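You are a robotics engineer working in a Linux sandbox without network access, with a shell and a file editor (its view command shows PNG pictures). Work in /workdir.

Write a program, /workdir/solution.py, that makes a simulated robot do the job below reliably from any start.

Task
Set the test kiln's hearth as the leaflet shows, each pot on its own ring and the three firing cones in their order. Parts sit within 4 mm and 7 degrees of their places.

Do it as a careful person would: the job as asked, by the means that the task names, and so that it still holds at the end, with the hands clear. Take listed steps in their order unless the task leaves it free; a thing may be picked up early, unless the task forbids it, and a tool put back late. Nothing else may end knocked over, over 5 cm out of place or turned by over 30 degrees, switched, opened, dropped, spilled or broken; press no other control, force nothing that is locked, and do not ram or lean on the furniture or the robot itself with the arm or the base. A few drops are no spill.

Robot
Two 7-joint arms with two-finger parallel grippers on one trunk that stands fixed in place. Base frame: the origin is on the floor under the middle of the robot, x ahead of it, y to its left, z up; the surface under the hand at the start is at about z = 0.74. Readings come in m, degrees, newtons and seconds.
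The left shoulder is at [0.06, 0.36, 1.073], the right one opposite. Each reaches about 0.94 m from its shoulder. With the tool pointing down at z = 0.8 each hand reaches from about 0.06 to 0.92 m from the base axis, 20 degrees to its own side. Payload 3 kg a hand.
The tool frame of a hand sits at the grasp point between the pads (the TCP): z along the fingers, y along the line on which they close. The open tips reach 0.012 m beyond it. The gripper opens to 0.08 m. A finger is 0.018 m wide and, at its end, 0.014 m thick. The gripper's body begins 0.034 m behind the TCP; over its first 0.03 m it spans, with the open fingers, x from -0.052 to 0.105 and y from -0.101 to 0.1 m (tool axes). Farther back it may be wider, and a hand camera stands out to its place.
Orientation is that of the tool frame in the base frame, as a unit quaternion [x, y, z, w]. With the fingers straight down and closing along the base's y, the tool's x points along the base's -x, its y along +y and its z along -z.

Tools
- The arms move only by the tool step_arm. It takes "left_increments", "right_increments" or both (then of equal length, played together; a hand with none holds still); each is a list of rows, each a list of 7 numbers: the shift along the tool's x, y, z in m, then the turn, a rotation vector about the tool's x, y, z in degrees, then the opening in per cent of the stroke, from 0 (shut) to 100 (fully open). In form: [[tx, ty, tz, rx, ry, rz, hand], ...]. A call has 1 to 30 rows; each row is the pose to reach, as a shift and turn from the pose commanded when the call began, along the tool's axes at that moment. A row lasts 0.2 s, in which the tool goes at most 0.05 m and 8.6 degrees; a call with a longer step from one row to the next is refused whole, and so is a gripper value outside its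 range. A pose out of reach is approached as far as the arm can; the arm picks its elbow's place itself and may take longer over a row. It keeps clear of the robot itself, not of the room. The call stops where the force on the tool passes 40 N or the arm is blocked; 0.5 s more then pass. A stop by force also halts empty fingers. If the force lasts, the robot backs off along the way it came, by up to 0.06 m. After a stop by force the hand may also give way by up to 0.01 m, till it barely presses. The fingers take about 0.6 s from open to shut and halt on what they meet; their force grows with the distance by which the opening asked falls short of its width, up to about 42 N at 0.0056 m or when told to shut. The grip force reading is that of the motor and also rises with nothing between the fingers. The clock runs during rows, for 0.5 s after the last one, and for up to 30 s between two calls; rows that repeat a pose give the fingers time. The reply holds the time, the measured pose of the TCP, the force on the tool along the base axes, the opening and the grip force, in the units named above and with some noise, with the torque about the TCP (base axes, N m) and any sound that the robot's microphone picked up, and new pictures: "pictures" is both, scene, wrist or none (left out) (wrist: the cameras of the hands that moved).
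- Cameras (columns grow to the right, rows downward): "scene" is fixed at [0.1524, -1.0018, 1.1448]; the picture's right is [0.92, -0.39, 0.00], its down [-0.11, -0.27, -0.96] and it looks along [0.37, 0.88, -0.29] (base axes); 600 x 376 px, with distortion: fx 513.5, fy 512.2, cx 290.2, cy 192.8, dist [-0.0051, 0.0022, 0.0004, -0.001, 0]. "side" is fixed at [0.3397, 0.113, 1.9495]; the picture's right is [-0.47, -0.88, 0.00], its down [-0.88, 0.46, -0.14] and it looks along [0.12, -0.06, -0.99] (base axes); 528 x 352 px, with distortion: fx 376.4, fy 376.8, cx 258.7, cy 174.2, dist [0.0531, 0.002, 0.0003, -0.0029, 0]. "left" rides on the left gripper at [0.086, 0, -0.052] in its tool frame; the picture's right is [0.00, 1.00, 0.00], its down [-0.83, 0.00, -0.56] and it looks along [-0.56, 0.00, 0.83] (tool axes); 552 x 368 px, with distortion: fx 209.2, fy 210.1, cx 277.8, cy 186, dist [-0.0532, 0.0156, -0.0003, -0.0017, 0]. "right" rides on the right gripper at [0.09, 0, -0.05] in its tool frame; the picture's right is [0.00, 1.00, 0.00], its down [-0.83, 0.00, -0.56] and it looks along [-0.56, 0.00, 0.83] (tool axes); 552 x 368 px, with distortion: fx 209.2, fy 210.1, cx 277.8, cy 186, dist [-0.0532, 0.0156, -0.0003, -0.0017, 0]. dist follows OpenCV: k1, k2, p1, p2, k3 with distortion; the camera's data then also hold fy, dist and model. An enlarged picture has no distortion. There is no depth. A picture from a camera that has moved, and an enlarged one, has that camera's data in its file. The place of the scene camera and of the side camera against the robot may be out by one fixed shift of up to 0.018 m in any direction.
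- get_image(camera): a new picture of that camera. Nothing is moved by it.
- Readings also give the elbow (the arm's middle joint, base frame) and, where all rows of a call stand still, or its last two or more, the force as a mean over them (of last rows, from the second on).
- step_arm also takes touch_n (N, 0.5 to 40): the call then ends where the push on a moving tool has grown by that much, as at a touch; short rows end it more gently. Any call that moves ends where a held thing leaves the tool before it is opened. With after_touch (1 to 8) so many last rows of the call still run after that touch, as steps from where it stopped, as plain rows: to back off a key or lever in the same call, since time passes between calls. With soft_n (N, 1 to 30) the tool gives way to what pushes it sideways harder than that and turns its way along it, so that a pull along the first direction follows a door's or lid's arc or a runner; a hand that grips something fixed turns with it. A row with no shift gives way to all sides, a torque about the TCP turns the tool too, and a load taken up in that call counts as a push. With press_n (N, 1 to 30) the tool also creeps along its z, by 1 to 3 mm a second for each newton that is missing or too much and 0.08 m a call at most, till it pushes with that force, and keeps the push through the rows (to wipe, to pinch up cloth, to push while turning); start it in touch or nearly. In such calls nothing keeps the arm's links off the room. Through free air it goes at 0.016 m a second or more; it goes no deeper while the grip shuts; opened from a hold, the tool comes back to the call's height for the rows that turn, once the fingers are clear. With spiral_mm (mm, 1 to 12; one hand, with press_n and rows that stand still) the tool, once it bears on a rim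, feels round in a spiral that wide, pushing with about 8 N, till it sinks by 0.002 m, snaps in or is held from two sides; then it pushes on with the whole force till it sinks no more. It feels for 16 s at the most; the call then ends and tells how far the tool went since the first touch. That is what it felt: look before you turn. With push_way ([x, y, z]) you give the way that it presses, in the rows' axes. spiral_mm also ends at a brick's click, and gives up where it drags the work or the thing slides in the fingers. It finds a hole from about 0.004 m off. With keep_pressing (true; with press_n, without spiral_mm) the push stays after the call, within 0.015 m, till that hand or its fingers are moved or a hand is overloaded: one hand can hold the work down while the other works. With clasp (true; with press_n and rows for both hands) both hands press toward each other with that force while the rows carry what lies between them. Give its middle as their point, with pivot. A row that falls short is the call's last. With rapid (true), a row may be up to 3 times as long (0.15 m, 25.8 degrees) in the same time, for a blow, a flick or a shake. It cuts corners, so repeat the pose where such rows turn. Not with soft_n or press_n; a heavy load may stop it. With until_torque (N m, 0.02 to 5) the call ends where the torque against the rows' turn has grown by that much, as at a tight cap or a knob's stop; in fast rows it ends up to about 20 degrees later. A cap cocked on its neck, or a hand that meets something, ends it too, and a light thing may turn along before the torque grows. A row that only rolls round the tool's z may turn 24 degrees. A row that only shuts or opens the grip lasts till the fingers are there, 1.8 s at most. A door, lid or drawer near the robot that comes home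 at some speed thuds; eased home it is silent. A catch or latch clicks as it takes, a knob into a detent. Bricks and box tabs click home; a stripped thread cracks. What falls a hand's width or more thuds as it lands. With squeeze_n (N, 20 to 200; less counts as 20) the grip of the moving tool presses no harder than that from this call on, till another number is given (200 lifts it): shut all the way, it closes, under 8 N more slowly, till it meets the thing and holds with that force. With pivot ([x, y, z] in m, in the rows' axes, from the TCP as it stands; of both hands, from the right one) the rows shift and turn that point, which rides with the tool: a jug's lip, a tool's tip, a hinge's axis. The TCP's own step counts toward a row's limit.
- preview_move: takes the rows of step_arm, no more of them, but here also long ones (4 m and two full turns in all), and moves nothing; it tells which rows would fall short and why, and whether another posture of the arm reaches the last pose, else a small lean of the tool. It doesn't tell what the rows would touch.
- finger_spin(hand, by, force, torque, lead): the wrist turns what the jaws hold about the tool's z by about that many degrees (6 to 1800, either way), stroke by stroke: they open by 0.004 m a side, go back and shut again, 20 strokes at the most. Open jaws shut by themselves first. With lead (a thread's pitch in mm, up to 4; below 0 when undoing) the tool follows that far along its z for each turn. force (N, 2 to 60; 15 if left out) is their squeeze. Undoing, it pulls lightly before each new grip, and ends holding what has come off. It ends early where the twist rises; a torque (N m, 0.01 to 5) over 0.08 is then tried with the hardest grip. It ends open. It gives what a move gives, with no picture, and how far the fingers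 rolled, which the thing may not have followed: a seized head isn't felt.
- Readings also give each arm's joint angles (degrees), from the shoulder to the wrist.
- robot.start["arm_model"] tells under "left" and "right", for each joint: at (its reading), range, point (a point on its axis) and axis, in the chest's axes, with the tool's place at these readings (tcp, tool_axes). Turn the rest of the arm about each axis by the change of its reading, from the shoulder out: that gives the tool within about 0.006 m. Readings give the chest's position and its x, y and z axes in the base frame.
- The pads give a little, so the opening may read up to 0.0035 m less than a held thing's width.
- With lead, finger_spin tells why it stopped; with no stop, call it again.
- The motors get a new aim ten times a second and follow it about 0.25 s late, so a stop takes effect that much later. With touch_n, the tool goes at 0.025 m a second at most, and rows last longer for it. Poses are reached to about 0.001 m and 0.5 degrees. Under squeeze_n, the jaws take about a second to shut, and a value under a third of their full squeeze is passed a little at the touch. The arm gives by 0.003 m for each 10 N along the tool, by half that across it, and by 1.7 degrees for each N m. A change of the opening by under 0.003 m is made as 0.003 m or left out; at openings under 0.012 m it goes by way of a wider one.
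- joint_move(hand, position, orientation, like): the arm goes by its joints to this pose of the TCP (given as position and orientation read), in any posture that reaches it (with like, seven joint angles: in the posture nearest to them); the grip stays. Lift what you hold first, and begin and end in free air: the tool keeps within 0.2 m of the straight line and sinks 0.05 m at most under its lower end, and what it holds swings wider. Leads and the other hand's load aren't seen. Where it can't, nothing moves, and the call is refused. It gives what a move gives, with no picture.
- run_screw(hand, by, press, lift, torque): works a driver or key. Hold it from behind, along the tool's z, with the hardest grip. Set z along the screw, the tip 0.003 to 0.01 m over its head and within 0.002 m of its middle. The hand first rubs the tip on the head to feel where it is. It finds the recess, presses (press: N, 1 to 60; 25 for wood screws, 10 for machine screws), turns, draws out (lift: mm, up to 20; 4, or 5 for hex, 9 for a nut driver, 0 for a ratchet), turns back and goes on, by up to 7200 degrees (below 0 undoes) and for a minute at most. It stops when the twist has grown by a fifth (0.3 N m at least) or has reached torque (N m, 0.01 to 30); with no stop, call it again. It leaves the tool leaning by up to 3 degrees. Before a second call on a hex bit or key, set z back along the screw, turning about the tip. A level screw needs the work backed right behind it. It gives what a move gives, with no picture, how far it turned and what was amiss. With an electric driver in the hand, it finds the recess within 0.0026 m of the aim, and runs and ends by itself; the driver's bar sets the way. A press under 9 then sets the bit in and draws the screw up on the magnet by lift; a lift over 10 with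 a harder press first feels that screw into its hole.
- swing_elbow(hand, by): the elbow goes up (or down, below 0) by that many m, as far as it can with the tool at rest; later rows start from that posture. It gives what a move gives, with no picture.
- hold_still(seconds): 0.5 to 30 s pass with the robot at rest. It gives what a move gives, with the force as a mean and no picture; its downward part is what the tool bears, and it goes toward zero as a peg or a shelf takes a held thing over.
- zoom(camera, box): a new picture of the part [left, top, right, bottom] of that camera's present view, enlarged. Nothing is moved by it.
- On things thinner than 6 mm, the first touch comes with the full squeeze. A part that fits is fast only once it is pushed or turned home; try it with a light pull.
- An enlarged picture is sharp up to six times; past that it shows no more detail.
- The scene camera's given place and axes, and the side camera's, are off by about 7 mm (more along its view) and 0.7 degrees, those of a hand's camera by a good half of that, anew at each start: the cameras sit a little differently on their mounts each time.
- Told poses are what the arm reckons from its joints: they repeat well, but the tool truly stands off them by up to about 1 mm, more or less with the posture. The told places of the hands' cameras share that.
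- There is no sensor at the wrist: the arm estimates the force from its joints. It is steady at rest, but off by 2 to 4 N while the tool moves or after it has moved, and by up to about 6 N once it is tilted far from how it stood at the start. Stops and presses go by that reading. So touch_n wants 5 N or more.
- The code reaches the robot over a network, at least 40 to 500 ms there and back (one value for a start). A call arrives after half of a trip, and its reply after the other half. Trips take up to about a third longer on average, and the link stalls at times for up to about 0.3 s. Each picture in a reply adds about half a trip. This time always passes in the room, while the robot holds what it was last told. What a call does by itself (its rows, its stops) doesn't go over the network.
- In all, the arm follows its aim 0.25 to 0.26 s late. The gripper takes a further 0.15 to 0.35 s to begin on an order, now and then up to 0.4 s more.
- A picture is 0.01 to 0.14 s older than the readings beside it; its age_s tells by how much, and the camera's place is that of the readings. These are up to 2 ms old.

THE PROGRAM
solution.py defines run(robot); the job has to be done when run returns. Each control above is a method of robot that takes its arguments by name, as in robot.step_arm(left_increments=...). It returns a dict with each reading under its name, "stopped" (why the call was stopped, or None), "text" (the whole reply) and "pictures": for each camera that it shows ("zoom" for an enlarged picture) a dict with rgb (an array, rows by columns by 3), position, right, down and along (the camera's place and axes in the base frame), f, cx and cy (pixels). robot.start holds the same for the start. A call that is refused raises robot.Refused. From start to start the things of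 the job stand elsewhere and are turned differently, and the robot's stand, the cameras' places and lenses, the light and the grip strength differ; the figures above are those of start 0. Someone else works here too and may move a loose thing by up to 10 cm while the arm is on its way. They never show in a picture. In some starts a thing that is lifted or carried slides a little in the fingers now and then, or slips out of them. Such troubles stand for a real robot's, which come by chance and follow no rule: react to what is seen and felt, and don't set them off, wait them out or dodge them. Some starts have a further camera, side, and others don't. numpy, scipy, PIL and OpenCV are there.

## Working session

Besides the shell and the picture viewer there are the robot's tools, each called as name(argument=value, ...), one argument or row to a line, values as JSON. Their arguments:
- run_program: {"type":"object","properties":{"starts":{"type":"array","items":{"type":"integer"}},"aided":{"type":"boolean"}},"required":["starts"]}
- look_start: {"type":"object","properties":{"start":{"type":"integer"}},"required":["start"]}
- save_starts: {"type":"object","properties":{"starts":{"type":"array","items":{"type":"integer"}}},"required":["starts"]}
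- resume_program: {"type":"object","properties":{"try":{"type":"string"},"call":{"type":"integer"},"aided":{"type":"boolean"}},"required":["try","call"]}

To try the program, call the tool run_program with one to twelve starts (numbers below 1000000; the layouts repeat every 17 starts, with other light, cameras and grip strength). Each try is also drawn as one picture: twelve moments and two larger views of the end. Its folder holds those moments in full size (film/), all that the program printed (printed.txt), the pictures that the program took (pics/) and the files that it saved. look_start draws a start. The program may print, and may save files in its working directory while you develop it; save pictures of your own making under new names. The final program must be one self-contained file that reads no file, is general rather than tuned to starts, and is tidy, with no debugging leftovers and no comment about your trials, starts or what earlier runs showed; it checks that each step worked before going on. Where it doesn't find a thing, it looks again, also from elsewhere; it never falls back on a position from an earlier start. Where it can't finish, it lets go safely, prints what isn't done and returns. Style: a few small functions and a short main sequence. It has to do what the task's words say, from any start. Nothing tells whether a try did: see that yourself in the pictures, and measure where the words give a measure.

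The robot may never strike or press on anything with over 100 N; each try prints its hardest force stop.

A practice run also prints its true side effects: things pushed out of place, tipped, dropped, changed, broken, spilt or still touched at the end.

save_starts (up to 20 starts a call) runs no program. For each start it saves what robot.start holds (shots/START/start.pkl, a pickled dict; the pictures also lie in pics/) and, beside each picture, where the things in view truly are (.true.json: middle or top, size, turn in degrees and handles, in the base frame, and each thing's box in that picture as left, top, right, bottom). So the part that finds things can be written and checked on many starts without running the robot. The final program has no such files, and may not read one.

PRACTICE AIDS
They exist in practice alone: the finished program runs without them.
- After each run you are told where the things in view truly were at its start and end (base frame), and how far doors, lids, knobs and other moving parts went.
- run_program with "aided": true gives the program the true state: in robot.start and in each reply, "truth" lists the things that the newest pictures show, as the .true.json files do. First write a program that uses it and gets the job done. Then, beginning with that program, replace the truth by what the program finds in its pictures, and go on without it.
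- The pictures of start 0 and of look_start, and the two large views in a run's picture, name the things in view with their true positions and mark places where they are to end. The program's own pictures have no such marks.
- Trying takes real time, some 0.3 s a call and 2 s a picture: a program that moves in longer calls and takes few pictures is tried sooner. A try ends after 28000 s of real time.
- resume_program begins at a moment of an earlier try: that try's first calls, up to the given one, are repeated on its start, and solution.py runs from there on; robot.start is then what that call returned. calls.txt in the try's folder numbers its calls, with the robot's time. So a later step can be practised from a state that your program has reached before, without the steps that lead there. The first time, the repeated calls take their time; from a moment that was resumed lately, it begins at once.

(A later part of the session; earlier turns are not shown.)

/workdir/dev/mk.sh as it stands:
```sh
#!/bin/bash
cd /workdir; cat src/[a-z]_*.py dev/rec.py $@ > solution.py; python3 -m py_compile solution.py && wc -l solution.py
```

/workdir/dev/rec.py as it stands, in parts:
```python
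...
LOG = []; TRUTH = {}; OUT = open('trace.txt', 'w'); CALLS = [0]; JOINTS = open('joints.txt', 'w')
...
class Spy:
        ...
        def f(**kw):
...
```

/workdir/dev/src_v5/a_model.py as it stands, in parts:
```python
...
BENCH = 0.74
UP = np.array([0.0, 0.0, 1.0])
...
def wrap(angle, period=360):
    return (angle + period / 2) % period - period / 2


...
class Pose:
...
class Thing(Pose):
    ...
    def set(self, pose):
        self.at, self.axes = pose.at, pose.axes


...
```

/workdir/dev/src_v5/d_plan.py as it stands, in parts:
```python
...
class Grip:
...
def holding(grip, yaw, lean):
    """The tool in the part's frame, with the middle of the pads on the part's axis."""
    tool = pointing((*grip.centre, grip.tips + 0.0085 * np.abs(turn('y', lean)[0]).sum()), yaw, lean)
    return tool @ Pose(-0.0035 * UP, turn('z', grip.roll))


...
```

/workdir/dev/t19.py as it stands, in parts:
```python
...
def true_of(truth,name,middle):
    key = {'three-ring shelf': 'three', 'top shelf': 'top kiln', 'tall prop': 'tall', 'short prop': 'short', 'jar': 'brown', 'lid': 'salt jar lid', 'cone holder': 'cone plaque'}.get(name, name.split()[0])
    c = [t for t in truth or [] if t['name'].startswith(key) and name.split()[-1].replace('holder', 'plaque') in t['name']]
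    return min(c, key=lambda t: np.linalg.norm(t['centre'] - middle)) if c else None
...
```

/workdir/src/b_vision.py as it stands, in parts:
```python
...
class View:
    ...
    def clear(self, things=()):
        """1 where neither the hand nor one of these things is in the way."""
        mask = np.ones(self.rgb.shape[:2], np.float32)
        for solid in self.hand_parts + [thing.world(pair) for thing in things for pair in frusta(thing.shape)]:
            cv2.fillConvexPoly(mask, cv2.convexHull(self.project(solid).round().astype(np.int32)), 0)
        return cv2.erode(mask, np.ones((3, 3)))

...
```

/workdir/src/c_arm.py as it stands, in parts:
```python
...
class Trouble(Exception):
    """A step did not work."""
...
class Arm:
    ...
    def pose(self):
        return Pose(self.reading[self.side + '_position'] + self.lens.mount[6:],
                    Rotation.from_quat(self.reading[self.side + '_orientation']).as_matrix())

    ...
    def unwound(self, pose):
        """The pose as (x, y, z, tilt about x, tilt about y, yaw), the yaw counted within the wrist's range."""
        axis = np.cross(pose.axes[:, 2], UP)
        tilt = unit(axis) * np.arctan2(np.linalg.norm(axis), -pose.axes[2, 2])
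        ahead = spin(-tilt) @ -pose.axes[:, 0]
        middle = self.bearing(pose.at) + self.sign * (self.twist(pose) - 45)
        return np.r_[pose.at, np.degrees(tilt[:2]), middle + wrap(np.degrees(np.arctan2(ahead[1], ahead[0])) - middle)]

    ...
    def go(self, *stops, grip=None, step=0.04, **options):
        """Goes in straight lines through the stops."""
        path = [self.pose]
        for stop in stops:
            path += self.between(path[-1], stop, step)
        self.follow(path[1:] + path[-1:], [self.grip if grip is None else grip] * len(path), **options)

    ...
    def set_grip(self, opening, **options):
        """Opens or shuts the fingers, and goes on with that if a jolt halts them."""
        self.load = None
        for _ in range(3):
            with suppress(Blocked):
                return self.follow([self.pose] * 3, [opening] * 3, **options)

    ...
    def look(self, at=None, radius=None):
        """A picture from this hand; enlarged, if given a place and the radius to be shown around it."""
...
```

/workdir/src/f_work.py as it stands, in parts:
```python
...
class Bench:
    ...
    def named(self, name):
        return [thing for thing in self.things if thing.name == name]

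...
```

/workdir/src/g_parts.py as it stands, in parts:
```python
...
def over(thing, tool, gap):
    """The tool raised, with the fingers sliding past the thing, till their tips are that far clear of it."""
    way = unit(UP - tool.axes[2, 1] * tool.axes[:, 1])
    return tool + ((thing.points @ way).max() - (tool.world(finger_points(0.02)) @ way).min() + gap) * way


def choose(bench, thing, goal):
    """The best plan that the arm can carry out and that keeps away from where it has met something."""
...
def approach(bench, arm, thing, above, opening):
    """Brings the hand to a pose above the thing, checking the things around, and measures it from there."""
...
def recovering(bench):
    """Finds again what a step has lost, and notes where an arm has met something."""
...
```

run_program(
  starts=[301,204,200,205,310],
  aided=true,
)

```text
start 301: the program ran to its end; ended at 320 s after 161 calls; force stops 0; side effects: none; picture: runs/037_start301/film.png
truly, at the start (base frame, m): tall kiln prop middle [0.461, 0.079, 0.793], turned -109.0 degrees; tall kiln prop middle [0.563, 0.213, 0.793], turned 91.0 degrees; tall kiln prop middle [0.57, 0.316, 0.793], turned 74.0 degrees; green bud bottle middle [0.871, -0.068, 0.778], turned -101.0 degrees; black bud bottle middle [0.796, -0.44, 0.778], turned -118.0 degrees; blue bud bottle middle [0.577, -0.186, 0.778], turned -74.0 degrees; three-ring kiln shelf middle [0.795, 0.221, 0.779], turned -90.0 degrees; short kiln prop middle [0.55, 0.428, 0.779], turned 180.0 degrees; short kiln prop middle [0.504, 0.333, 0.779], turned 70.0 degrees; short kiln prop middle [0.491, 0.273, 0.779], turned 20.0 degrees; white sake cup middle [0.584, -0.376, 0.763], turned 88.0 degrees; red sake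 cup middle [0.499, -0.234, 0.763], turned 72.0 degrees; yellow sake cup middle [0.578, -0.265, 0.763], turned -90.0 degrees; top kiln shelf middle [0.709, -0.253, 0.779], turned -89.0 degrees; brown salt jar middle [0.683, -0.472, 0.759], turned 7.0 degrees; salt jar lid middle [0.505, -0.365, 0.753], turned 152.0 degrees
truly, at the end (base frame, m): tall kiln prop middle [0.461, 0.079, 0.793], turned -109.0 degrees; tall kiln prop middle [0.563, 0.213, 0.793], turned 91.0 degrees; tall kiln prop middle [0.57, 0.316, 0.793], turned 74.0 degrees; green bud bottle middle [0.871, -0.068, 0.778], turned -101.0 degrees; black bud bottle middle [0.796, -0.44, 0.778], turned -118.0 degrees; blue bud bottle middle [0.577, -0.186, 0.778], turned -74.0 degrees; three-ring kiln shelf middle [0.795, 0.221, 0.779], turned -90.0 degrees; short kiln prop middle [0.55, 0.428, 0.779], turned 180.0 degrees; short kiln prop middle [0.504, 0.333, 0.779], turned 70.0 degrees; short kiln prop middle [0.491, 0.273, 0.779], turned 20.0 degrees; white sake cup middle [0.584, -0.376, 0.763], turned 88.0 degrees; red sake cup middle [0.499, -0.234, 0.763], turned 72.0 degrees; yellow sake cup middle [0.578, -0.265, 0.763], turned -90.0 degrees; top kiln shelf middle [0.709, -0.253, 0.779], turned -89.0 degrees; brown salt jar middle [0.653, -0.431, 0.762], turned 30.0 degrees; salt jar lid middle [0.505, -0.365, 0.753], turned 152.0 degrees
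Stopped because end of the test. Not set: tall prop, tall prop, tall prop, black bottle, green bottle, blue bottle, three-ring shelf, short prop, short prop, short prop, red cup, white cup, yellow cup, top shelf, cone holder, jar, lid, pink cone, yellow cone, green cone

start 204: the program ran to its end; ended at 132 s after 53 calls; force stops 0; side effects: none; picture: runs/037_start204/film.png
truly, at the start (base frame, m): tall kiln prop middle [0.464, 0.43, 0.793], turned 45.0 degrees; tall kiln prop middle [0.464, 0.054, 0.793], turned -161.0 degrees; tall kiln prop middle [0.713, 0.093, 0.793], turned -66.0 degrees; green bud bottle middle [0.748, -0.073, 0.778], turned 137.0 degrees; black bud bottle middle [0.384, -0.342, 0.778], turned 93.0 degrees; blue bud bottle middle [0.475, -0.197, 0.778], turned 37.0 degrees; three-ring kiln shelf middle [0.577, 0.235, 0.779], turned -87.0 degrees; short kiln prop middle [0.799, 0.042, 0.779], turned -106.0 degrees; short kiln prop middle [0.442, 0.294, 0.779], turned 46.0 degrees; short kiln prop middle [0.41, 0.216, 0.779], turned -105.0 degrees; white sake cup middle [0.565, -0.507, 0.763], turned 172.0 degrees; red sake cup middle [0.457, -0.301, 0.763], turned 154.0 degrees; yellow sake cup middle [0.383, -0.22, 0.763], turned 3.0 degrees; top kiln shelf middle [0.62, -0.265, 0.779], turned -90.0 degrees; brown salt jar middle [0.484, -0.407, 0.759], turned 88.0 degrees; salt jar lid middle [0.651, -0.493, 0.753], turned 178.0 degrees
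truly, at the end (base frame, m): tall kiln prop middle [0.464, 0.43, 0.793], turned 45.0 degrees; tall kiln prop middle [0.464, 0.054, 0.793], turned -161.0 degrees; tall kiln prop middle [0.713, 0.093, 0.793], turned -66.0 degrees; green bud bottle middle [0.748, -0.073, 0.778], turned 137.0 degrees; black bud bottle middle [0.384, -0.342, 0.778], turned 93.0 degrees; blue bud bottle middle [0.475, -0.197, 0.778], turned 37.0 degrees; three-ring kiln shelf middle [0.577, 0.235, 0.779], turned -87.0 degrees; short kiln prop middle [0.799, 0.042, 0.779], turned -106.0 degrees; short kiln prop middle [0.442, 0.294, 0.779], turned 46.0 degrees; short kiln prop middle [0.41, 0.216, 0.779], turned -105.0 degrees; white sake cup middle [0.565, -0.507, 0.763], turned 172.0 degrees; red sake cup middle [0.457, -0.301, 0.763], turned 154.0 degrees; yellow sake cup middle [0.383, -0.22, 0.763], turned 3.0 degrees; top kiln shelf middle [0.62, -0.265, 0.779], turned -90.0 degrees; brown salt jar middle [0.416, -0.396, 0.759], turned 93.0 degrees; salt jar lid middle [0.651, -0.493, 0.753], turned 178.0 degrees
Stopped because the jar is not where it was. Not set: tall prop, tall prop, tall prop, black bottle, green bottle, blue bottle, three-ring shelf, short prop, short prop, short prop, red cup, white cup, yellow cup, top shelf, cone holder, jar, lid, pink cone, yellow cone, green cone

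start 200: the program ran to its end; ended at 1058 s after 584 calls; force stops 0; side effects: ks jar is still touched; picture: runs/037_start200/film.png
truly, at the start (base frame, m): tall kiln prop middle [0.559, 0.064, 0.793], turned 30.0 degrees; tall kiln prop middle [0.478, 0.357, 0.793], turned 124.0 degrees; tall kiln prop middle [0.635, 0.177, 0.793], turned -89.0 degrees; green bud bottle middle [0.548, -0.403, 0.778], turned -41.0 degrees; black bud bottle middle [0.49, -0.278, 0.778], turned -115.0 degrees; blue bud bottle middle [0.868, -0.279, 0.778], turned -86.0 degrees; three-ring kiln shelf middle [0.776, 0.143, 0.779], turned -81.0 degrees; short kiln prop middle [0.499, 0.255, 0.779], turned -39.0 degrees; short kiln prop middle [0.64, 0.277, 0.779], turned -89.0 degrees; short kiln prop middle [0.518, 0.19, 0.779], turned -42.0 degrees; white sake cup middle [0.573, -0.291, 0.763], turned -166.0 degrees; red sake cup middle [0.473, -0.405, 0.763], turned 70.0 degrees; yellow sake cup middle [0.606, -0.568, 0.763], turned 164.0 degrees; top kiln shelf middle [0.707, -0.364, 0.779], turned -90.0 degrees; brown salt jar middle [0.719, -0.552, 0.759], turned 124.0 degrees; salt jar lid middle [0.497, -0.518, 0.753], turned -93.0 degrees
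truly, at the end (base frame, m): tall kiln prop middle [0.559, 0.064, 0.793], turned 30.0 degrees; tall kiln prop middle [0.478, 0.357, 0.793], turned 124.0 degrees; tall kiln prop middle [0.635, 0.177, 0.793], turned -89.0 degrees; green bud bottle middle [0.548, -0.403, 0.778], turned -41.0 degrees; black bud bottle middle [0.49, -0.278, 0.778], turned -115.0 degrees; blue bud bottle middle [0.868, -0.279, 0.778], turned -86.0 degrees; three-ring kiln shelf middle [0.776, 0.143, 0.779], turned -81.0 degrees; short kiln prop middle [0.499, 0.255, 0.779], turned -39.0 degrees; short kiln prop middle [0.64, 0.277, 0.779], turned -89.0 degrees; short kiln prop middle [0.518, 0.19, 0.779], turned -42.0 degrees; white sake cup middle [0.573, -0.291, 0.763], turned -166.0 degrees; red sake cup middle [0.473, -0.405, 0.763], turned 70.0 degrees; yellow sake cup middle [0.606, -0.568, 0.763], turned 164.0 degrees; top kiln shelf middle [0.707, -0.364, 0.779], turned -90.0 degrees; brown salt jar middle [0.449, -0.404, 1.073], turned 57.0 degrees; salt jar lid middle [0.497, -0.518, 0.753], turned -93.0 degrees
Stopped because end of the test. Not set: tall prop, tall prop, tall prop, black bottle, green bottle, blue bottle, three-ring shelf, short prop, short prop, short prop, red cup, white cup, yellow cup, top shelf, cone holder, jar, lid, pink cone, yellow cone, green cone

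start 205: the program ran to its end; ended at 348 s after 160 calls; force stops 0; side effects: ks jar is still touched; picture: runs/037_start205/film.png
truly, at the start (base frame, m): tall kiln prop middle [0.457, 0.108, 0.793], turned -40.0 degrees; tall kiln prop middle [0.38, 0.465, 0.793], turned 152.0 degrees; tall kiln prop middle [0.54, 0.239, 0.793], turned -58.0 degrees; green bud bottle middle [0.5, -0.213, 0.778], turned -69.0 degrees; black bud bottle middle [0.373, -0.152, 0.778], turned 109.0 degrees; blue bud bottle middle [0.75, -0.006, 0.778], turned 158.0 degrees; three-ring kiln shelf middle [0.672, 0.347, 0.779], turned -84.0 degrees; short kiln prop middle [0.455, 0.285, 0.779], turned 7.0 degrees; short kiln prop middle [0.568, 0.185, 0.779], turned -26.0 degrees; short kiln prop middle [0.4, 0.19, 0.779], turned -18.0 degrees; white sake cup middle [0.387, -0.327, 0.763], turned 47.0 degrees; red sake cup middle [0.447, -0.429, 0.763], turned -137.0 degrees; yellow sake cup middle [0.472, -0.133, 0.763], turned 68.0 degrees; top kiln shelf middle [0.632, -0.236, 0.779], turned -91.0 degrees; brown salt jar middle [0.619, -0.436, 0.759], turned -10.0 degrees; salt jar lid middle [0.688, -0.339, 0.753], turned 59.0 degrees
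truly, at the end (base frame, m): tall kiln prop middle [0.457, 0.108, 0.793], turned -40.0 degrees; tall kiln prop middle [0.38, 0.465, 0.793], turned 152.0 degrees; tall kiln prop middle [0.54, 0.239, 0.793], turned -58.0 degrees; green bud bottle middle [0.5, -0.213, 0.778], turned -69.0 degrees; black bud bottle middle [0.373, -0.152, 0.778], turned 109.0 degrees; blue bud bottle middle [0.75, -0.006, 0.778], turned 158.0 degrees; three-ring kiln shelf middle [0.672, 0.347, 0.779], turned -84.0 degrees; short kiln prop middle [0.455, 0.285, 0.779], turned 7.0 degrees; short kiln prop middle [0.568, 0.185, 0.779], turned -26.0 degrees; short kiln prop middle [0.4, 0.19, 0.779], turned -18.0 degrees; white sake cup middle [0.387, -0.327, 0.763], turned 47.0 degrees; red sake cup middle [0.447, -0.429, 0.763], turned -137.0 degrees; yellow sake cup middle [0.472, -0.133, 0.763], turned 68.0 degrees; top kiln shelf middle [0.632, -0.236, 0.779], turned -91.0 degrees; brown salt jar middle [0.448, -0.403, 1.073], turned -65.0 degrees; salt jar lid middle [0.688, -0.339, 0.753], turned 59.0 degrees
Stopped because end of the test. Not set: tall prop, tall prop, tall prop, black bottle, green bottle, blue bottle, three-ring shelf, short prop, short prop, short prop, red cup, white cup, yellow cup, top shelf, cone holder, jar, lid, pink cone, yellow cone, green cone

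start 310: the program ran to its end; ended at 1031 s after 641 calls; force stops 0; side effects: ks jar broken; picture: runs/037_start310/film.png
truly, at the start (base frame, m): tall kiln prop middle [0.755, 0.066, 0.793], turned -152.0 degrees; tall kiln prop middle [0.451, 0.187, 0.793], turned 166.0 degrees; tall kiln prop middle [0.498, 0.11, 0.793], turned 68.0 degrees; green bud bottle middle [0.623, -0.499, 0.778], turned 94.0 degrees; black bud bottle middle [0.538, -0.452, 0.778], turned -69.0 degrees; blue bud bottle middle [0.457, -0.442, 0.778], turned 171.0 degrees; three-ring kiln shelf middle [0.651, 0.301, 0.779], turned -95.0 degrees; short kiln prop middle [0.416, 0.323, 0.779], turned -119.0 degrees; short kiln prop middle [0.556, 0.134, 0.779], turned 176.0 degrees; short kiln prop middle [0.525, 0.338, 0.779], turned 70.0 degrees; white sake cup middle [0.486, -0.339, 0.763], turned -87.0 degrees; red sake cup middle [0.521, -0.196, 0.763], turned -69.0 degrees; yellow sake cup middle [0.398, -0.306, 0.763], turned -154.0 degrees; top kiln shelf middle [0.652, -0.249, 0.779], turned -92.0 degrees; brown salt jar middle [0.74, -0.516, 0.759], turned -118.0 degrees; salt jar lid middle [0.431, -0.228, 0.753], turned 99.0 degrees
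truly, at the end (base frame, m): tall kiln prop middle [0.755, 0.066, 0.793], turned -152.0 degrees; tall kiln prop middle [0.451, 0.187, 0.793], turned 166.0 degrees; tall kiln prop middle [0.498, 0.11, 0.793], turned 68.0 degrees; green bud bottle middle [0.623, -0.499, 0.778], turned 94.0 degrees; black bud bottle middle [0.538, -0.452, 0.778], turned -69.0 degrees; blue bud bottle middle [0.454, -0.44, 0.778], turned 170.0 degrees; three-ring kiln shelf middle [0.651, 0.301, 0.779], turned -95.0 degrees; short kiln prop middle [0.416, 0.323, 0.779], turned -119.0 degrees; short kiln prop middle [0.556, 0.134, 0.779], turned 176.0 degrees; short kiln prop middle [0.525, 0.338, 0.779], turned 70.0 degrees; white sake cup middle [0.486, -0.339, 0.763], turned -87.0 degrees; red sake cup middle [0.521, -0.196, 0.763], turned -69.0 degrees; yellow sake cup middle [0.398, -0.306, 0.763], turned -154.0 degrees; top kiln shelf middle [0.652, -0.249, 0.779], turned -92.0 degrees; brown salt jar middle [15.238, -7.2, -59.985], turned -46.0 degrees; salt jar lid middle [0.431, -0.228, 0.753], turned 99.0 degrees
Stopped because end of the test. Not set: tall prop, tall prop, tall prop, black bottle, green bottle, blue bottle, three-ring shelf, short prop, short prop, short prop, red cup, white cup, yellow cup, top shelf, cone holder, jar, lid, pink cone, yellow cone, green cone
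```

```bash
cd /workdir; for d in runs/037_*; do echo $d; [ -f $d/rig.txt ] && wc -l < $d/rig.txt && awk '$2=="trouble" || ($8>2||$8<-2||$9>2||$9<-2||$7>2||$7<-2)' $d/rig.txt | head -20; done; cat runs/037_*/rig.txt | awk '$2!="trouble"{k=$2" "$3; n[k]++; o[k]+=$4; f[k]+=$5; if($8>3||$8<-3||$9>3||$9<-3) c[k]++} END{for(k in n) print k, n[k], c[k]+0, o[k]/n[k], f[k]/n[k]}'; tail -4 runs/037_start310/rig.txt; tail -5 runs/037_start310/joints.txt
```

```text
runs/037_start200
85
23 0.0165 20 0.0471 17.4 -59 -0.6 2.8 0.9 0
45 0.012 20 0.0475 18.1 -60 -0.4 -6.9 -38.0 7
62 0.0165 200 0.0467 35.0 -48 -1.0 2.1 0.8 0
68 0.012 200 0.0479 35.2 -57 0.7 -6.0 -37.8 7
74 0.0165 200 0.0452 35.0 -71 0.2 6.9 0.2 0
81 0.012 20 0.0471 17.4 -63 0.5 -6.6 -37.8 7
83 0.0165 20 0.0456 20.4 -72 0.8 2.1 5.5 0
84 0.012 200 0.0475 35.4 -57 -1.1 8.3 -38.1 7
runs/037_start204
runs/037_start205
17
14 0.0165 200 0.047 30.8 52 0.4 -5.0 0.7 0
16 0.012 200 0.0466 31.4 65 0.4 6.8 -38.7 6
runs/037_start301
17
10 0.0165 200 0.0464 41.2 9 0.1 6.6 -0.1 0
14 0.0165 200 0.0468 40.7 22 0.0 4.6 -0.1 0
16 0.012 200 0.0479 40.4 15 -0.0 6.6 -38.9 7
runs/037_start310
97
2 0.0165 200 0.0457 22.3 141 -0.4 -5.3 0.7 0
6 0.0165 200 0.0461 22.5 140 -1.1 -5.7 0.2 0
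49 0.012 20 0.0475 22.1 157 -0.0 2.7 0.3 0
51 0.0165 20 0.0472 21.7 158 -0.0 5.2 0.2 0
55 0.0165 20 0.0454 21.8 146 0.1 7.0 0.1 0
59 0.0165 20 0.0461 21.9 139 0.2 -6.0 0.1 0
67 0.0165 20 0.0461 21.6 140 1.1 -5.9 0.6 0
79 0.0165 20 0.0468 21.3 153 0.2 -7.0 0.5 0
96 0.012 200 0.0468 21.7 152 -0.6 -8.3 -38.1 6
0.012 20 53 2 0.0467604 19.8132
0.0165 20 53 6 0.046566 20.1415
0.0165 200 53 6 0.0463377 29.2151
0.012 200 57 5 0.0468684 29.3754
93 0.012 20 0.0461 22.0 148 -0.1 -0.7 0.1 0
94 0.0165 200 0.0464 21.9 151 0.2 1.3 0.5 0
95 0.0165 20 0.0472 22.3 130 0.3 -0.3 0.1 0
96 0.012 200 0.0468 21.7 152 -0.6 -8.3 -38.1 6
636 right [0.7397, -0.5191, 0.7671] [-13, 50, 0, 89, 0, 41, -51] [0.3479, -0.4281, 1.21] [-2.8, -0.8, 2.0] 0.059
637 right [0.7396, -0.519, 0.7669] [-13, 50, 0, 89, 0, 40, -51] [0.3481, -0.428, 1.211] [-2.6, -0.9, 1.1] 0.0788
638 right [0.7384, -0.5191, 0.8113] [-13, 45, 0, 91, 0, 44, -51] [0.335, -0.4251, 1.2369] [-1.1, 0.2, -0.6] 0.0788
640 right [0.7382, -0.5189, 0.8436] [-14, 42, 0, 92, 0, 46, -51] [0.3241, -0.4232, 1.2541] [-2.0, 1.2, -2.7] 0.0788
641 right [0.4491, -0.4219, 1.0801] [-9, -28, 0, 145, 0, 62, -9] [-0.0121, -0.3489, 1.3908] [-2.1, -0.5, 0.4] 0.0788
```

```bash
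cd /workdir; cat > dev/rig3.py <<'E'

def set_level(bench, parts):
    jar, = bench.named('jar'); rng = np.random.default_rng(int(bench.hearth.at[0] * 1e6)); res = {}
    for _ in range(3):
        with recovering(bench):
            plan = choose(bench, jar, jar); arm = plan.arm; yaw0 = arm.unwound(jar @ plan.pick)[5]; home = jar.at.copy()
            approach(bench, arm, jar, over(jar, jar @ plan.pick, 0.02), 0.065); break
    out = open('rig.txt', 'w')
    for k in range(140):
        tips, squeeze = [(0.014, 200), (0.019, 200), (0.022, 200), (0.025, 200)][k % 4]
        try:
            yaw = yaw0 + rng.uniform(-15, 15)
            tool = Pose(jar.at) @ holding(Grip(tips, 0.047, 0.018), yaw, 0) + np.r_[rng.normal(0, 0.0006, 3)]
            arm.go(over(jar, tool, 0.006), tool, grip=0.065, step=0.012)
            arm.set_grip(0, squeeze_n=squeeze); o, f = arm.opening, arm.reading[arm.side + '_finger_force']; z = arm.pose.at[2] - 0.012 - BENCH
            jar.set(jar + (arm.pose.at - tool.at) @ tool.axes[:, 1] * tool.axes[:, 1]); arm.load = jar
            back = np.clip(home - jar.at, -0.005, 0.005) * (1, 1, 0)
            arm.go(arm.pose + 0.006 * UP, arm.pose + (back + 0.006 * UP), arm.pose + (back + 0.0005 * UP), step=0.004)
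            arm.set_grip(0.059); low = arm.pose
            arm.go(over(jar, arm.pose, 0.015), step=0.012)
            v = arm.look(jar.middle, 0.04); t = true_of(jar); d = (t['centre'] - jar.middle) * 1000
            print(k, tips, squeeze, o, f, round(wrap(yaw - t['yaw'])), *np.round(d @ tool.axes, 1), t['tilt'], round(z * 1000, 1), file=out, flush=True)
            for n in range(4):
                if t['centre'][2] < 0.762: break
                arm.go(low + -(0.003 + 0.002 * n) * UP, step=0.005, touch_n=6); arm.set_grip(0.067); arm.go(over(jar, low, 0.02), step=0.008)
                arm.look(); t = true_of(jar); print(k, 'trouble: freeing', n, t['centre'], t['tilt'], file=out, flush=True)
            if t['tilt'] > 10 or abs(t['centre'][2] - 0.759) > 0.003: break
            jar.set(Pose(np.r_[t['centre'][:2], BENCH])); LOG.clear()
        except Trouble as e:
            print(k, 'trouble', e, file=out, flush=True); arm.load = None; arm.set_grip(0.07); arm.go(arm.pose + 0.05 * UP); arm.look(); t = true_of(jar)
            if t['tilt'] > 10: break
            jar.set(Pose(np.r_[t['centre'][:2], BENCH]))
    raise Trouble('end of the test')
E
sh dev/mk.sh dev/rig3.py
```

```text
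1696 solution.py
```

run_program(
  starts=[301,204,200,205,310],
  aided=true,
)

```text
start 301: the program ran to its end; ended at 1573 s after 895 calls; force stops 0; side effects: none; picture: runs/038_start301/film.png
truly, at the start (base frame, m): tall kiln prop middle [0.461, 0.079, 0.793], turned -109.0 degrees; tall kiln prop middle [0.563, 0.213, 0.793], turned 91.0 degrees; tall kiln prop middle [0.57, 0.316, 0.793], turned 74.0 degrees; green bud bottle middle [0.871, -0.068, 0.778], turned -101.0 degrees; black bud bottle middle [0.796, -0.44, 0.778], turned -118.0 degrees; blue bud bottle middle [0.577, -0.186, 0.778], turned -74.0 degrees; three-ring kiln shelf middle [0.795, 0.221, 0.779], turned -90.0 degrees; short kiln prop middle [0.55, 0.428, 0.779], turned 180.0 degrees; short kiln prop middle [0.504, 0.333, 0.779], turned 70.0 degrees; short kiln prop middle [0.491, 0.273, 0.779], turned 20.0 degrees; white sake cup middle [0.584, -0.376, 0.763], turned 88.0 degrees; red sake cup middle [0.499, -0.234, 0.763], turned 72.0 degrees; yellow sake cup middle [0.578, -0.265, 0.763], turned -90.0 degrees; top kiln shelf middle [0.709, -0.253, 0.779], turned -89.0 degrees; brown salt jar middle [0.683, -0.472, 0.759], turned 7.0 degrees; salt jar lid middle [0.505, -0.365, 0.753], turned 152.0 degrees
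truly, at the end (base frame, m): tall kiln prop middle [0.461, 0.079, 0.793], turned -109.0 degrees; tall kiln prop middle [0.563, 0.213, 0.793], turned 91.0 degrees; tall kiln prop middle [0.57, 0.316, 0.793], turned 74.0 degrees; green bud bottle middle [0.871, -0.068, 0.778], turned -101.0 degrees; black bud bottle middle [0.796, -0.44, 0.778], turned -118.0 degrees; blue bud bottle middle [0.577, -0.186, 0.778], turned -74.0 degrees; three-ring kiln shelf middle [0.795, 0.221, 0.779], turned -90.0 degrees; short kiln prop middle [0.55, 0.428, 0.779], turned 180.0 degrees; short kiln prop middle [0.504, 0.333, 0.779], turned 70.0 degrees; short kiln prop middle [0.491, 0.273, 0.779], turned 20.0 degrees; white sake cup middle [0.584, -0.376, 0.763], turned 88.0 degrees; red sake cup middle [0.499, -0.234, 0.763], turned 72.0 degrees; yellow sake cup middle [0.578, -0.265, 0.763], turned -90.0 degrees; top kiln shelf middle [0.709, -0.253, 0.779], turned -89.0 degrees; brown salt jar middle [0.681, -0.473, 0.759], turned 4.0 degrees; salt jar lid middle [0.505, -0.365, 0.753], turned 152.0 degrees
Stopped because end of the test. Not set: tall prop, tall prop, tall prop, black bottle, green bottle, blue bottle, three-ring shelf, short prop, short prop, short prop, red cup, white cup, yellow cup, top shelf, cone holder, jar, lid, pink cone, yellow cone, green cone

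start 204: the program ran to its end; ended at 1562 s after 902 calls; force stops 0; side effects: none; picture: runs/038_start204/film.png
truly, at the start (base frame, m): tall kiln prop middle [0.464, 0.43, 0.793], turned 45.0 degrees; tall kiln prop middle [0.464, 0.054, 0.793], turned -161.0 degrees; tall kiln prop middle [0.713, 0.093, 0.793], turned -66.0 degrees; green bud bottle middle [0.748, -0.073, 0.778], turned 137.0 degrees; black bud bottle middle [0.384, -0.342, 0.778], turned 93.0 degrees; blue bud bottle middle [0.475, -0.197, 0.778], turned 37.0 degrees; three-ring kiln shelf middle [0.577, 0.235, 0.779], turned -87.0 degrees; short kiln prop middle [0.799, 0.042, 0.779], turned -106.0 degrees; short kiln prop middle [0.442, 0.294, 0.779], turned 46.0 degrees; short kiln prop middle [0.41, 0.216, 0.779], turned -105.0 degrees; white sake cup middle [0.565, -0.507, 0.763], turned 172.0 degrees; red sake cup middle [0.457, -0.301, 0.763], turned 154.0 degrees; yellow sake cup middle [0.383, -0.22, 0.763], turned 3.0 degrees; top kiln shelf middle [0.62, -0.265, 0.779], turned -90.0 degrees; brown salt jar middle [0.484, -0.407, 0.759], turned 88.0 degrees; salt jar lid middle [0.651, -0.493, 0.753], turned 178.0 degrees
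truly, at the end (base frame, m): tall kiln prop middle [0.464, 0.43, 0.793], turned 45.0 degrees; tall kiln prop middle [0.464, 0.054, 0.793], turned -161.0 degrees; tall kiln prop middle [0.713, 0.093, 0.793], turned -66.0 degrees; green bud bottle middle [0.748, -0.073, 0.778], turned 137.0 degrees; black bud bottle middle [0.384, -0.342, 0.778], turned 93.0 degrees; blue bud bottle middle [0.475, -0.197, 0.778], turned 37.0 degrees; three-ring kiln shelf middle [0.577, 0.235, 0.779], turned -87.0 degrees; short kiln prop middle [0.799, 0.042, 0.779], turned -106.0 degrees; short kiln prop middle [0.442, 0.294, 0.779], turned 46.0 degrees; short kiln prop middle [0.41, 0.216, 0.779], turned -105.0 degrees; white sake cup middle [0.565, -0.507, 0.763], turned 172.0 degrees; red sake cup middle [0.457, -0.301, 0.763], turned 154.0 degrees; yellow sake cup middle [0.383, -0.22, 0.763], turned 3.0 degrees; top kiln shelf middle [0.62, -0.265, 0.779], turned -90.0 degrees; brown salt jar middle [0.481, -0.407, 0.759], turned 97.0 degrees; salt jar lid middle [0.651, -0.493, 0.753], turned 178.0 degrees
Stopped because end of the test. Not set: tall prop, tall prop, tall prop, black bottle, green bottle, blue bottle, three-ring shelf, short prop, short prop, short prop, red cup, white cup, yellow cup, top shelf, cone holder, jar, lid, pink cone, yellow cone, green cone

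start 200: the program ran to its end; ended at 1531 s after 894 calls; force stops 0; side effects: none; picture: runs/038_start200/film.png
truly, at the start (base frame, m): tall kiln prop middle [0.559, 0.064, 0.793], turned 30.0 degrees; tall kiln prop middle [0.478, 0.357, 0.793], turned 124.0 degrees; tall kiln prop middle [0.635, 0.177, 0.793], turned -89.0 degrees; green bud bottle middle [0.548, -0.403, 0.778], turned -41.0 degrees; black bud bottle middle [0.49, -0.278, 0.778], turned -115.0 degrees; blue bud bottle middle [0.868, -0.279, 0.778], turned -86.0 degrees; three-ring kiln shelf middle [0.776, 0.143, 0.779], turned -81.0 degrees; short kiln prop middle [0.499, 0.255, 0.779], turned -39.0 degrees; short kiln prop middle [0.64, 0.277, 0.779], turned -89.0 degrees; short kiln prop middle [0.518, 0.19, 0.779], turned -42.0 degrees; white sake cup middle [0.573, -0.291, 0.763], turned -166.0 degrees; red sake cup middle [0.473, -0.405, 0.763], turned 70.0 degrees; yellow sake cup middle [0.606, -0.568, 0.763], turned 164.0 degrees; top kiln shelf middle [0.707, -0.364, 0.779], turned -90.0 degrees; brown salt jar middle [0.719, -0.552, 0.759], turned 124.0 degrees; salt jar lid middle [0.497, -0.518, 0.753], turned -93.0 degrees
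truly, at the end (base frame, m): tall kiln prop middle [0.559, 0.064, 0.793], turned 30.0 degrees; tall kiln prop middle [0.478, 0.357, 0.793], turned 124.0 degrees; tall kiln prop middle [0.635, 0.177, 0.793], turned -89.0 degrees; green bud bottle middle [0.548, -0.403, 0.778], turned -41.0 degrees; black bud bottle middle [0.49, -0.278, 0.778], turned -115.0 degrees; blue bud bottle middle [0.868, -0.279, 0.778], turned -86.0 degrees; three-ring kiln shelf middle [0.776, 0.143, 0.779], turned -81.0 degrees; short kiln prop middle [0.499, 0.255, 0.779], turned -39.0 degrees; short kiln prop middle [0.64, 0.277, 0.779], turned -89.0 degrees; short kiln prop middle [0.518, 0.19, 0.779], turned -42.0 degrees; white sake cup middle [0.573, -0.291, 0.763], turned -166.0 degrees; red sake cup middle [0.473, -0.405, 0.763], turned 70.0 degrees; yellow sake cup middle [0.606, -0.568, 0.763], turned 164.0 degrees; top kiln shelf middle [0.707, -0.364, 0.779], turned -90.0 degrees; brown salt jar middle [0.72, -0.552, 0.759], turned 133.0 degrees; salt jar lid middle [0.497, -0.518, 0.753], turned -93.0 degrees
Stopped because end of the test. Not set: tall prop, tall prop, tall prop, black bottle, green bottle, blue bottle, three-ring shelf, short prop, short prop, short prop, red cup, white cup, yellow cup, top shelf, cone holder, jar, lid, pink cone, yellow cone, green cone

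start 205: the program ran to its end; ended at 1709 s after 894 calls; force stops 0; side effects: none; picture: runs/038_start205/film.png
truly, at the start (base frame, m): tall kiln prop middle [0.457, 0.108, 0.793], turned -40.0 degrees; tall kiln prop middle [0.38, 0.465, 0.793], turned 152.0 degrees; tall kiln prop middle [0.54, 0.239, 0.793], turned -58.0 degrees; green bud bottle middle [0.5, -0.213, 0.778], turned -69.0 degrees; black bud bottle middle [0.373, -0.152, 0.778], turned 109.0 degrees; blue bud bottle middle [0.75, -0.006, 0.778], turned 158.0 degrees; three-ring kiln shelf middle [0.672, 0.347, 0.779], turned -84.0 degrees; short kiln prop middle [0.455, 0.285, 0.779], turned 7.0 degrees; short kiln prop middle [0.568, 0.185, 0.779], turned -26.0 degrees; short kiln prop middle [0.4, 0.19, 0.779], turned -18.0 degrees; white sake cup middle [0.387, -0.327, 0.763], turned 47.0 degrees; red sake cup middle [0.447, -0.429, 0.763], turned -137.0 degrees; yellow sake cup middle [0.472, -0.133, 0.763], turned 68.0 degrees; top kiln shelf middle [0.632, -0.236, 0.779], turned -91.0 degrees; brown salt jar middle [0.619, -0.436, 0.759], turned -10.0 degrees; salt jar lid middle [0.688, -0.339, 0.753], turned 59.0 degrees
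truly, at the end (base frame, m): tall kiln prop middle [0.457, 0.108, 0.793], turned -40.0 degrees; tall kiln prop middle [0.38, 0.465, 0.793], turned 152.0 degrees; tall kiln prop middle [0.54, 0.239, 0.793], turned -58.0 degrees; green bud bottle middle [0.5, -0.213, 0.778], turned -69.0 degrees; black bud bottle middle [0.373, -0.152, 0.778], turned 109.0 degrees; blue bud bottle middle [0.75, -0.006, 0.778], turned 158.0 degrees; three-ring kiln shelf middle [0.672, 0.347, 0.779], turned -84.0 degrees; short kiln prop middle [0.455, 0.285, 0.779], turned 7.0 degrees; short kiln prop middle [0.568, 0.185, 0.779], turned -26.0 degrees; short kiln prop middle [0.4, 0.19, 0.779], turned -18.0 degrees; white sake cup middle [0.387, -0.327, 0.763], turned 47.0 degrees; red sake cup middle [0.447, -0.429, 0.763], turned -137.0 degrees; yellow sake cup middle [0.472, -0.133, 0.763], turned 68.0 degrees; top kiln shelf middle [0.632, -0.236, 0.779], turned -91.0 degrees; brown salt jar middle [0.619, -0.436, 0.759], turned -20.0 degrees; salt jar lid middle [0.688, -0.339, 0.753], turned 59.0 degrees
Stopped because end of the test. Not set: tall prop, tall prop, tall prop, black bottle, green bottle, blue bottle, three-ring shelf, short prop, short prop, short prop, red cup, white cup, yellow cup, top shelf, cone holder, jar, lid, pink cone, yellow cone, green cone

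start 310: the program ran to its end; ended at 1385 s after 895 calls; force stops 0; side effects: none; picture: runs/038_start310/film.png
truly, at the start (base frame, m): tall kiln prop middle [0.755, 0.066, 0.793], turned -152.0 degrees; tall kiln prop middle [0.451, 0.187, 0.793], turned 166.0 degrees; tall kiln prop middle [0.498, 0.11, 0.793], turned 68.0 degrees; green bud bottle middle [0.623, -0.499, 0.778], turned 94.0 degrees; black bud bottle middle [0.538, -0.452, 0.778], turned -69.0 degrees; blue bud bottle middle [0.457, -0.442, 0.778], turned 171.0 degrees; three-ring kiln shelf middle [0.651, 0.301, 0.779], turned -95.0 degrees; short kiln prop middle [0.416, 0.323, 0.779], turned -119.0 degrees; short kiln prop middle [0.556, 0.134, 0.779], turned 176.0 degrees; short kiln prop middle [0.525, 0.338, 0.779], turned 70.0 degrees; white sake cup middle [0.486, -0.339, 0.763], turned -87.0 degrees; red sake cup middle [0.521, -0.196, 0.763], turned -69.0 degrees; yellow sake cup middle [0.398, -0.306, 0.763], turned -154.0 degrees; top kiln shelf middle [0.652, -0.249, 0.779], turned -92.0 degrees; brown salt jar middle [0.74, -0.516, 0.759], turned -118.0 degrees; salt jar lid middle [0.431, -0.228, 0.753], turned 99.0 degrees
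truly, at the end (base frame, m): tall kiln prop middle [0.755, 0.066, 0.793], turned -152.0 degrees; tall kiln prop middle [0.451, 0.187, 0.793], turned 166.0 degrees; tall kiln prop middle [0.498, 0.11, 0.793], turned 68.0 degrees; green bud bottle middle [0.623, -0.499, 0.778], turned 94.0 degrees; black bud bottle middle [0.538, -0.452, 0.778], turned -69.0 degrees; blue bud bottle middle [0.457, -0.442, 0.778], turned 171.0 degrees; three-ring kiln shelf middle [0.651, 0.301, 0.779], turned -95.0 degrees; short kiln prop middle [0.416, 0.323, 0.779], turned -119.0 degrees; short kiln prop middle [0.556, 0.134, 0.779], turned 176.0 degrees; short kiln prop middle [0.525, 0.338, 0.779], turned 70.0 degrees; white sake cup middle [0.486, -0.339, 0.763], turned -87.0 degrees; red sake cup middle [0.521, -0.196, 0.763], turned -69.0 degrees; yellow sake cup middle [0.398, -0.306, 0.763], turned -154.0 degrees; top kiln shelf middle [0.652, -0.249, 0.779], turned -92.0 degrees; brown salt jar middle [0.739, -0.516, 0.759], turned -110.0 degrees; salt jar lid middle [0.431, -0.228, 0.753], turned 99.0 degrees
Stopped because end of the test. Not set: tall prop, tall prop, tall prop, black bottle, green bottle, blue bottle, three-ring shelf, short prop, short prop, short prop, red cup, white cup, yellow cup, top shelf, cone holder, jar, lid, pink cone, yellow cone, green cone
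```

```bash
cd /workdir; cat > dev/rigsum.sh <<'E'
for d in runs/$1_*; do echo $d $(wc -l < $d/rig.txt); awk '$2~/trouble/ || ($8>2||$8<-2||$9>2||$9<-2||$7>2||$7<-2)' $d/rig.txt | head -14; done; cat runs/$1_*/rig.txt | awk '$2!~/trouble/{k=$2" "$3; n[k]++; o[k]+=$4; f[k]+=$5; e[k]+=$7*$7+$8*$8; if($8>3||$8<-3||$9>3||$9<-3) c[k]++} END{for(k in n) print k, n[k], c[k]+0, o[k]/n[k], f[k]/n[k], sqrt(e[k]/n[k])}' | sort
E
sh dev/rigsum.sh 038
```

```text
runs/038_start200 140
1 0.019 200 0.0471 35.0 -52 0.1 -5.3 0.4 0 18.1
32 0.014 200 0.0471 35.1 -47 0.2 0.5 6.2 0 13.0
37 0.019 200 0.0467 35.3 -62 0.4 -5.0 0.4 0 17.7
69 0.019 200 0.0471 35.3 -54 0.4 7.4 0.8 0 17.3
78 0.022 200 0.0456 34.8 -75 0.3 1.3 5.9 0 23.0
81 0.019 200 0.0467 35.1 -54 0.5 -5.0 0.2 0 18.1
92 0.014 200 0.0456 34.5 -76 0.5 2.4 0.3 0 14.5
101 0.019 200 0.0467 34.9 -62 0.3 -4.0 0.6 0 17.9
107 0.025 200 0.0471 34.7 -55 0.5 4.7 0.7 0 23.5
runs/038_start204 142
1 0.019 200 0.0456 41.0 -5 -0.0 -2.9 0.5 0 19.1
21 0.019 200 0.0462 41.0 7 0.7 -4.1 0.3 0 17.7
39 0.025 200 0.0459 41.3 5 0.2 -5.4 0.9 0 23.5
41 0.019 200 0.0468 41.0 11 0.3 0.2 5.2 0 18.9
44 0.014 200 0.0468 40.7 8 1.7 7.0 -38.8 6 12.5
44 trouble: freeing 0 [0.47, -0.41, 0.802] 7
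44 trouble: freeing 1 [0.471, -0.409, 0.759] 0
69 0.019 200 0.0462 40.4 6 0.7 5.7 1.4 0 17.9
71 0.025 200 0.0456 41.2 -6 0.5 -5.6 1.0 0 23.6
109 0.019 200 0.0468 40.8 -16 -0.2 -6.7 0.6 0 18.0
131 0.025 200 0.0468 41.1 -17 -0.4 -2.2 0.1 0 25.4
137 0.019 200 0.0447 41.0 0 -0.1 -6.6 0.5 0 18.0
runs/038_start205 140
6 0.022 200 0.047 30.9 51 0.7 2.4 1.0 0 22.0
10 0.022 200 0.0464 30.9 45 0.3 -4.7 0.6 0 22.9
14 0.022 200 0.0468 30.3 59 -0.5 -5.1 0.8 0 22.8
26 0.022 200 0.0462 31.0 66 -0.5 -5.5 0.7 0 22.7
34 0.022 200 0.0456 30.8 69 0.0 2.1 1.0 0 22.1
41 0.019 200 0.0462 31.2 64 -0.5 2.3 0.5 0 18.8
98 0.022 200 0.0458 30.8 68 -0.1 2.1 0.7 0 21.6
101 0.019 200 0.0468 30.7 50 0.2 2.3 0.0 0 19.1
106 0.022 200 0.0451 31.1 70 0.5 -6.8 0.2 0 22.9
126 0.022 200 0.0468 31.3 49 0.1 7.0 0.2 0 23.0
130 0.022 200 0.047 31.0 52 -0.7 1.6 5.6 0 21.8
runs/038_start301 140
17 0.019 200 0.0456 41.2 32 0.7 -4.5 0.6 0 18.3
42 0.022 200 0.0469 41.0 18 -0.0 2.5 0.5 0 21.6
47 0.025 200 0.0464 41.0 45 -0.5 5.7 0.4 0 23.4
60 0.014 200 0.0475 41.2 18 -0.2 2.4 0.6 0 12.3
66 0.022 200 0.0466 40.5 23 0.4 6.6 0.2 0 23.4
82 0.022 200 0.0464 40.7 28 -1.1 6.7 0.7 0 22.9
runs/038_start310 140
9 0.019 200 0.0468 21.5 133 -0.3 -2.2 0.1 0 18.7
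15 0.025 200 0.0461 22.4 148 0.5 -5.4 0.8 0 23.3
50 0.022 200 0.0461 22.1 140 -0.9 2.3 0.2 0 22.9
70 0.022 200 0.0461 22.4 149 -0.8 -4.9 0.1 0 23.2
85 0.019 200 0.0468 21.6 154 -0.4 5.9 0.3 0 18.0
110 0.022 200 0.0468 22.0 134 0.6 -5.2 0.6 0 23.0
130 0.022 200 0.0461 22.2 149 1.3 4.8 -0.1 0 23.2
0.014 200 175 2 0.0462263 33.9589 1.13233
0.019 200 175 12 0.0461023 33.9806 1.75868
0.022 200 175 12 0.0461669 33.9337 1.73931
0.025 200 175 5 0.0461977 33.9446 1.34683
```

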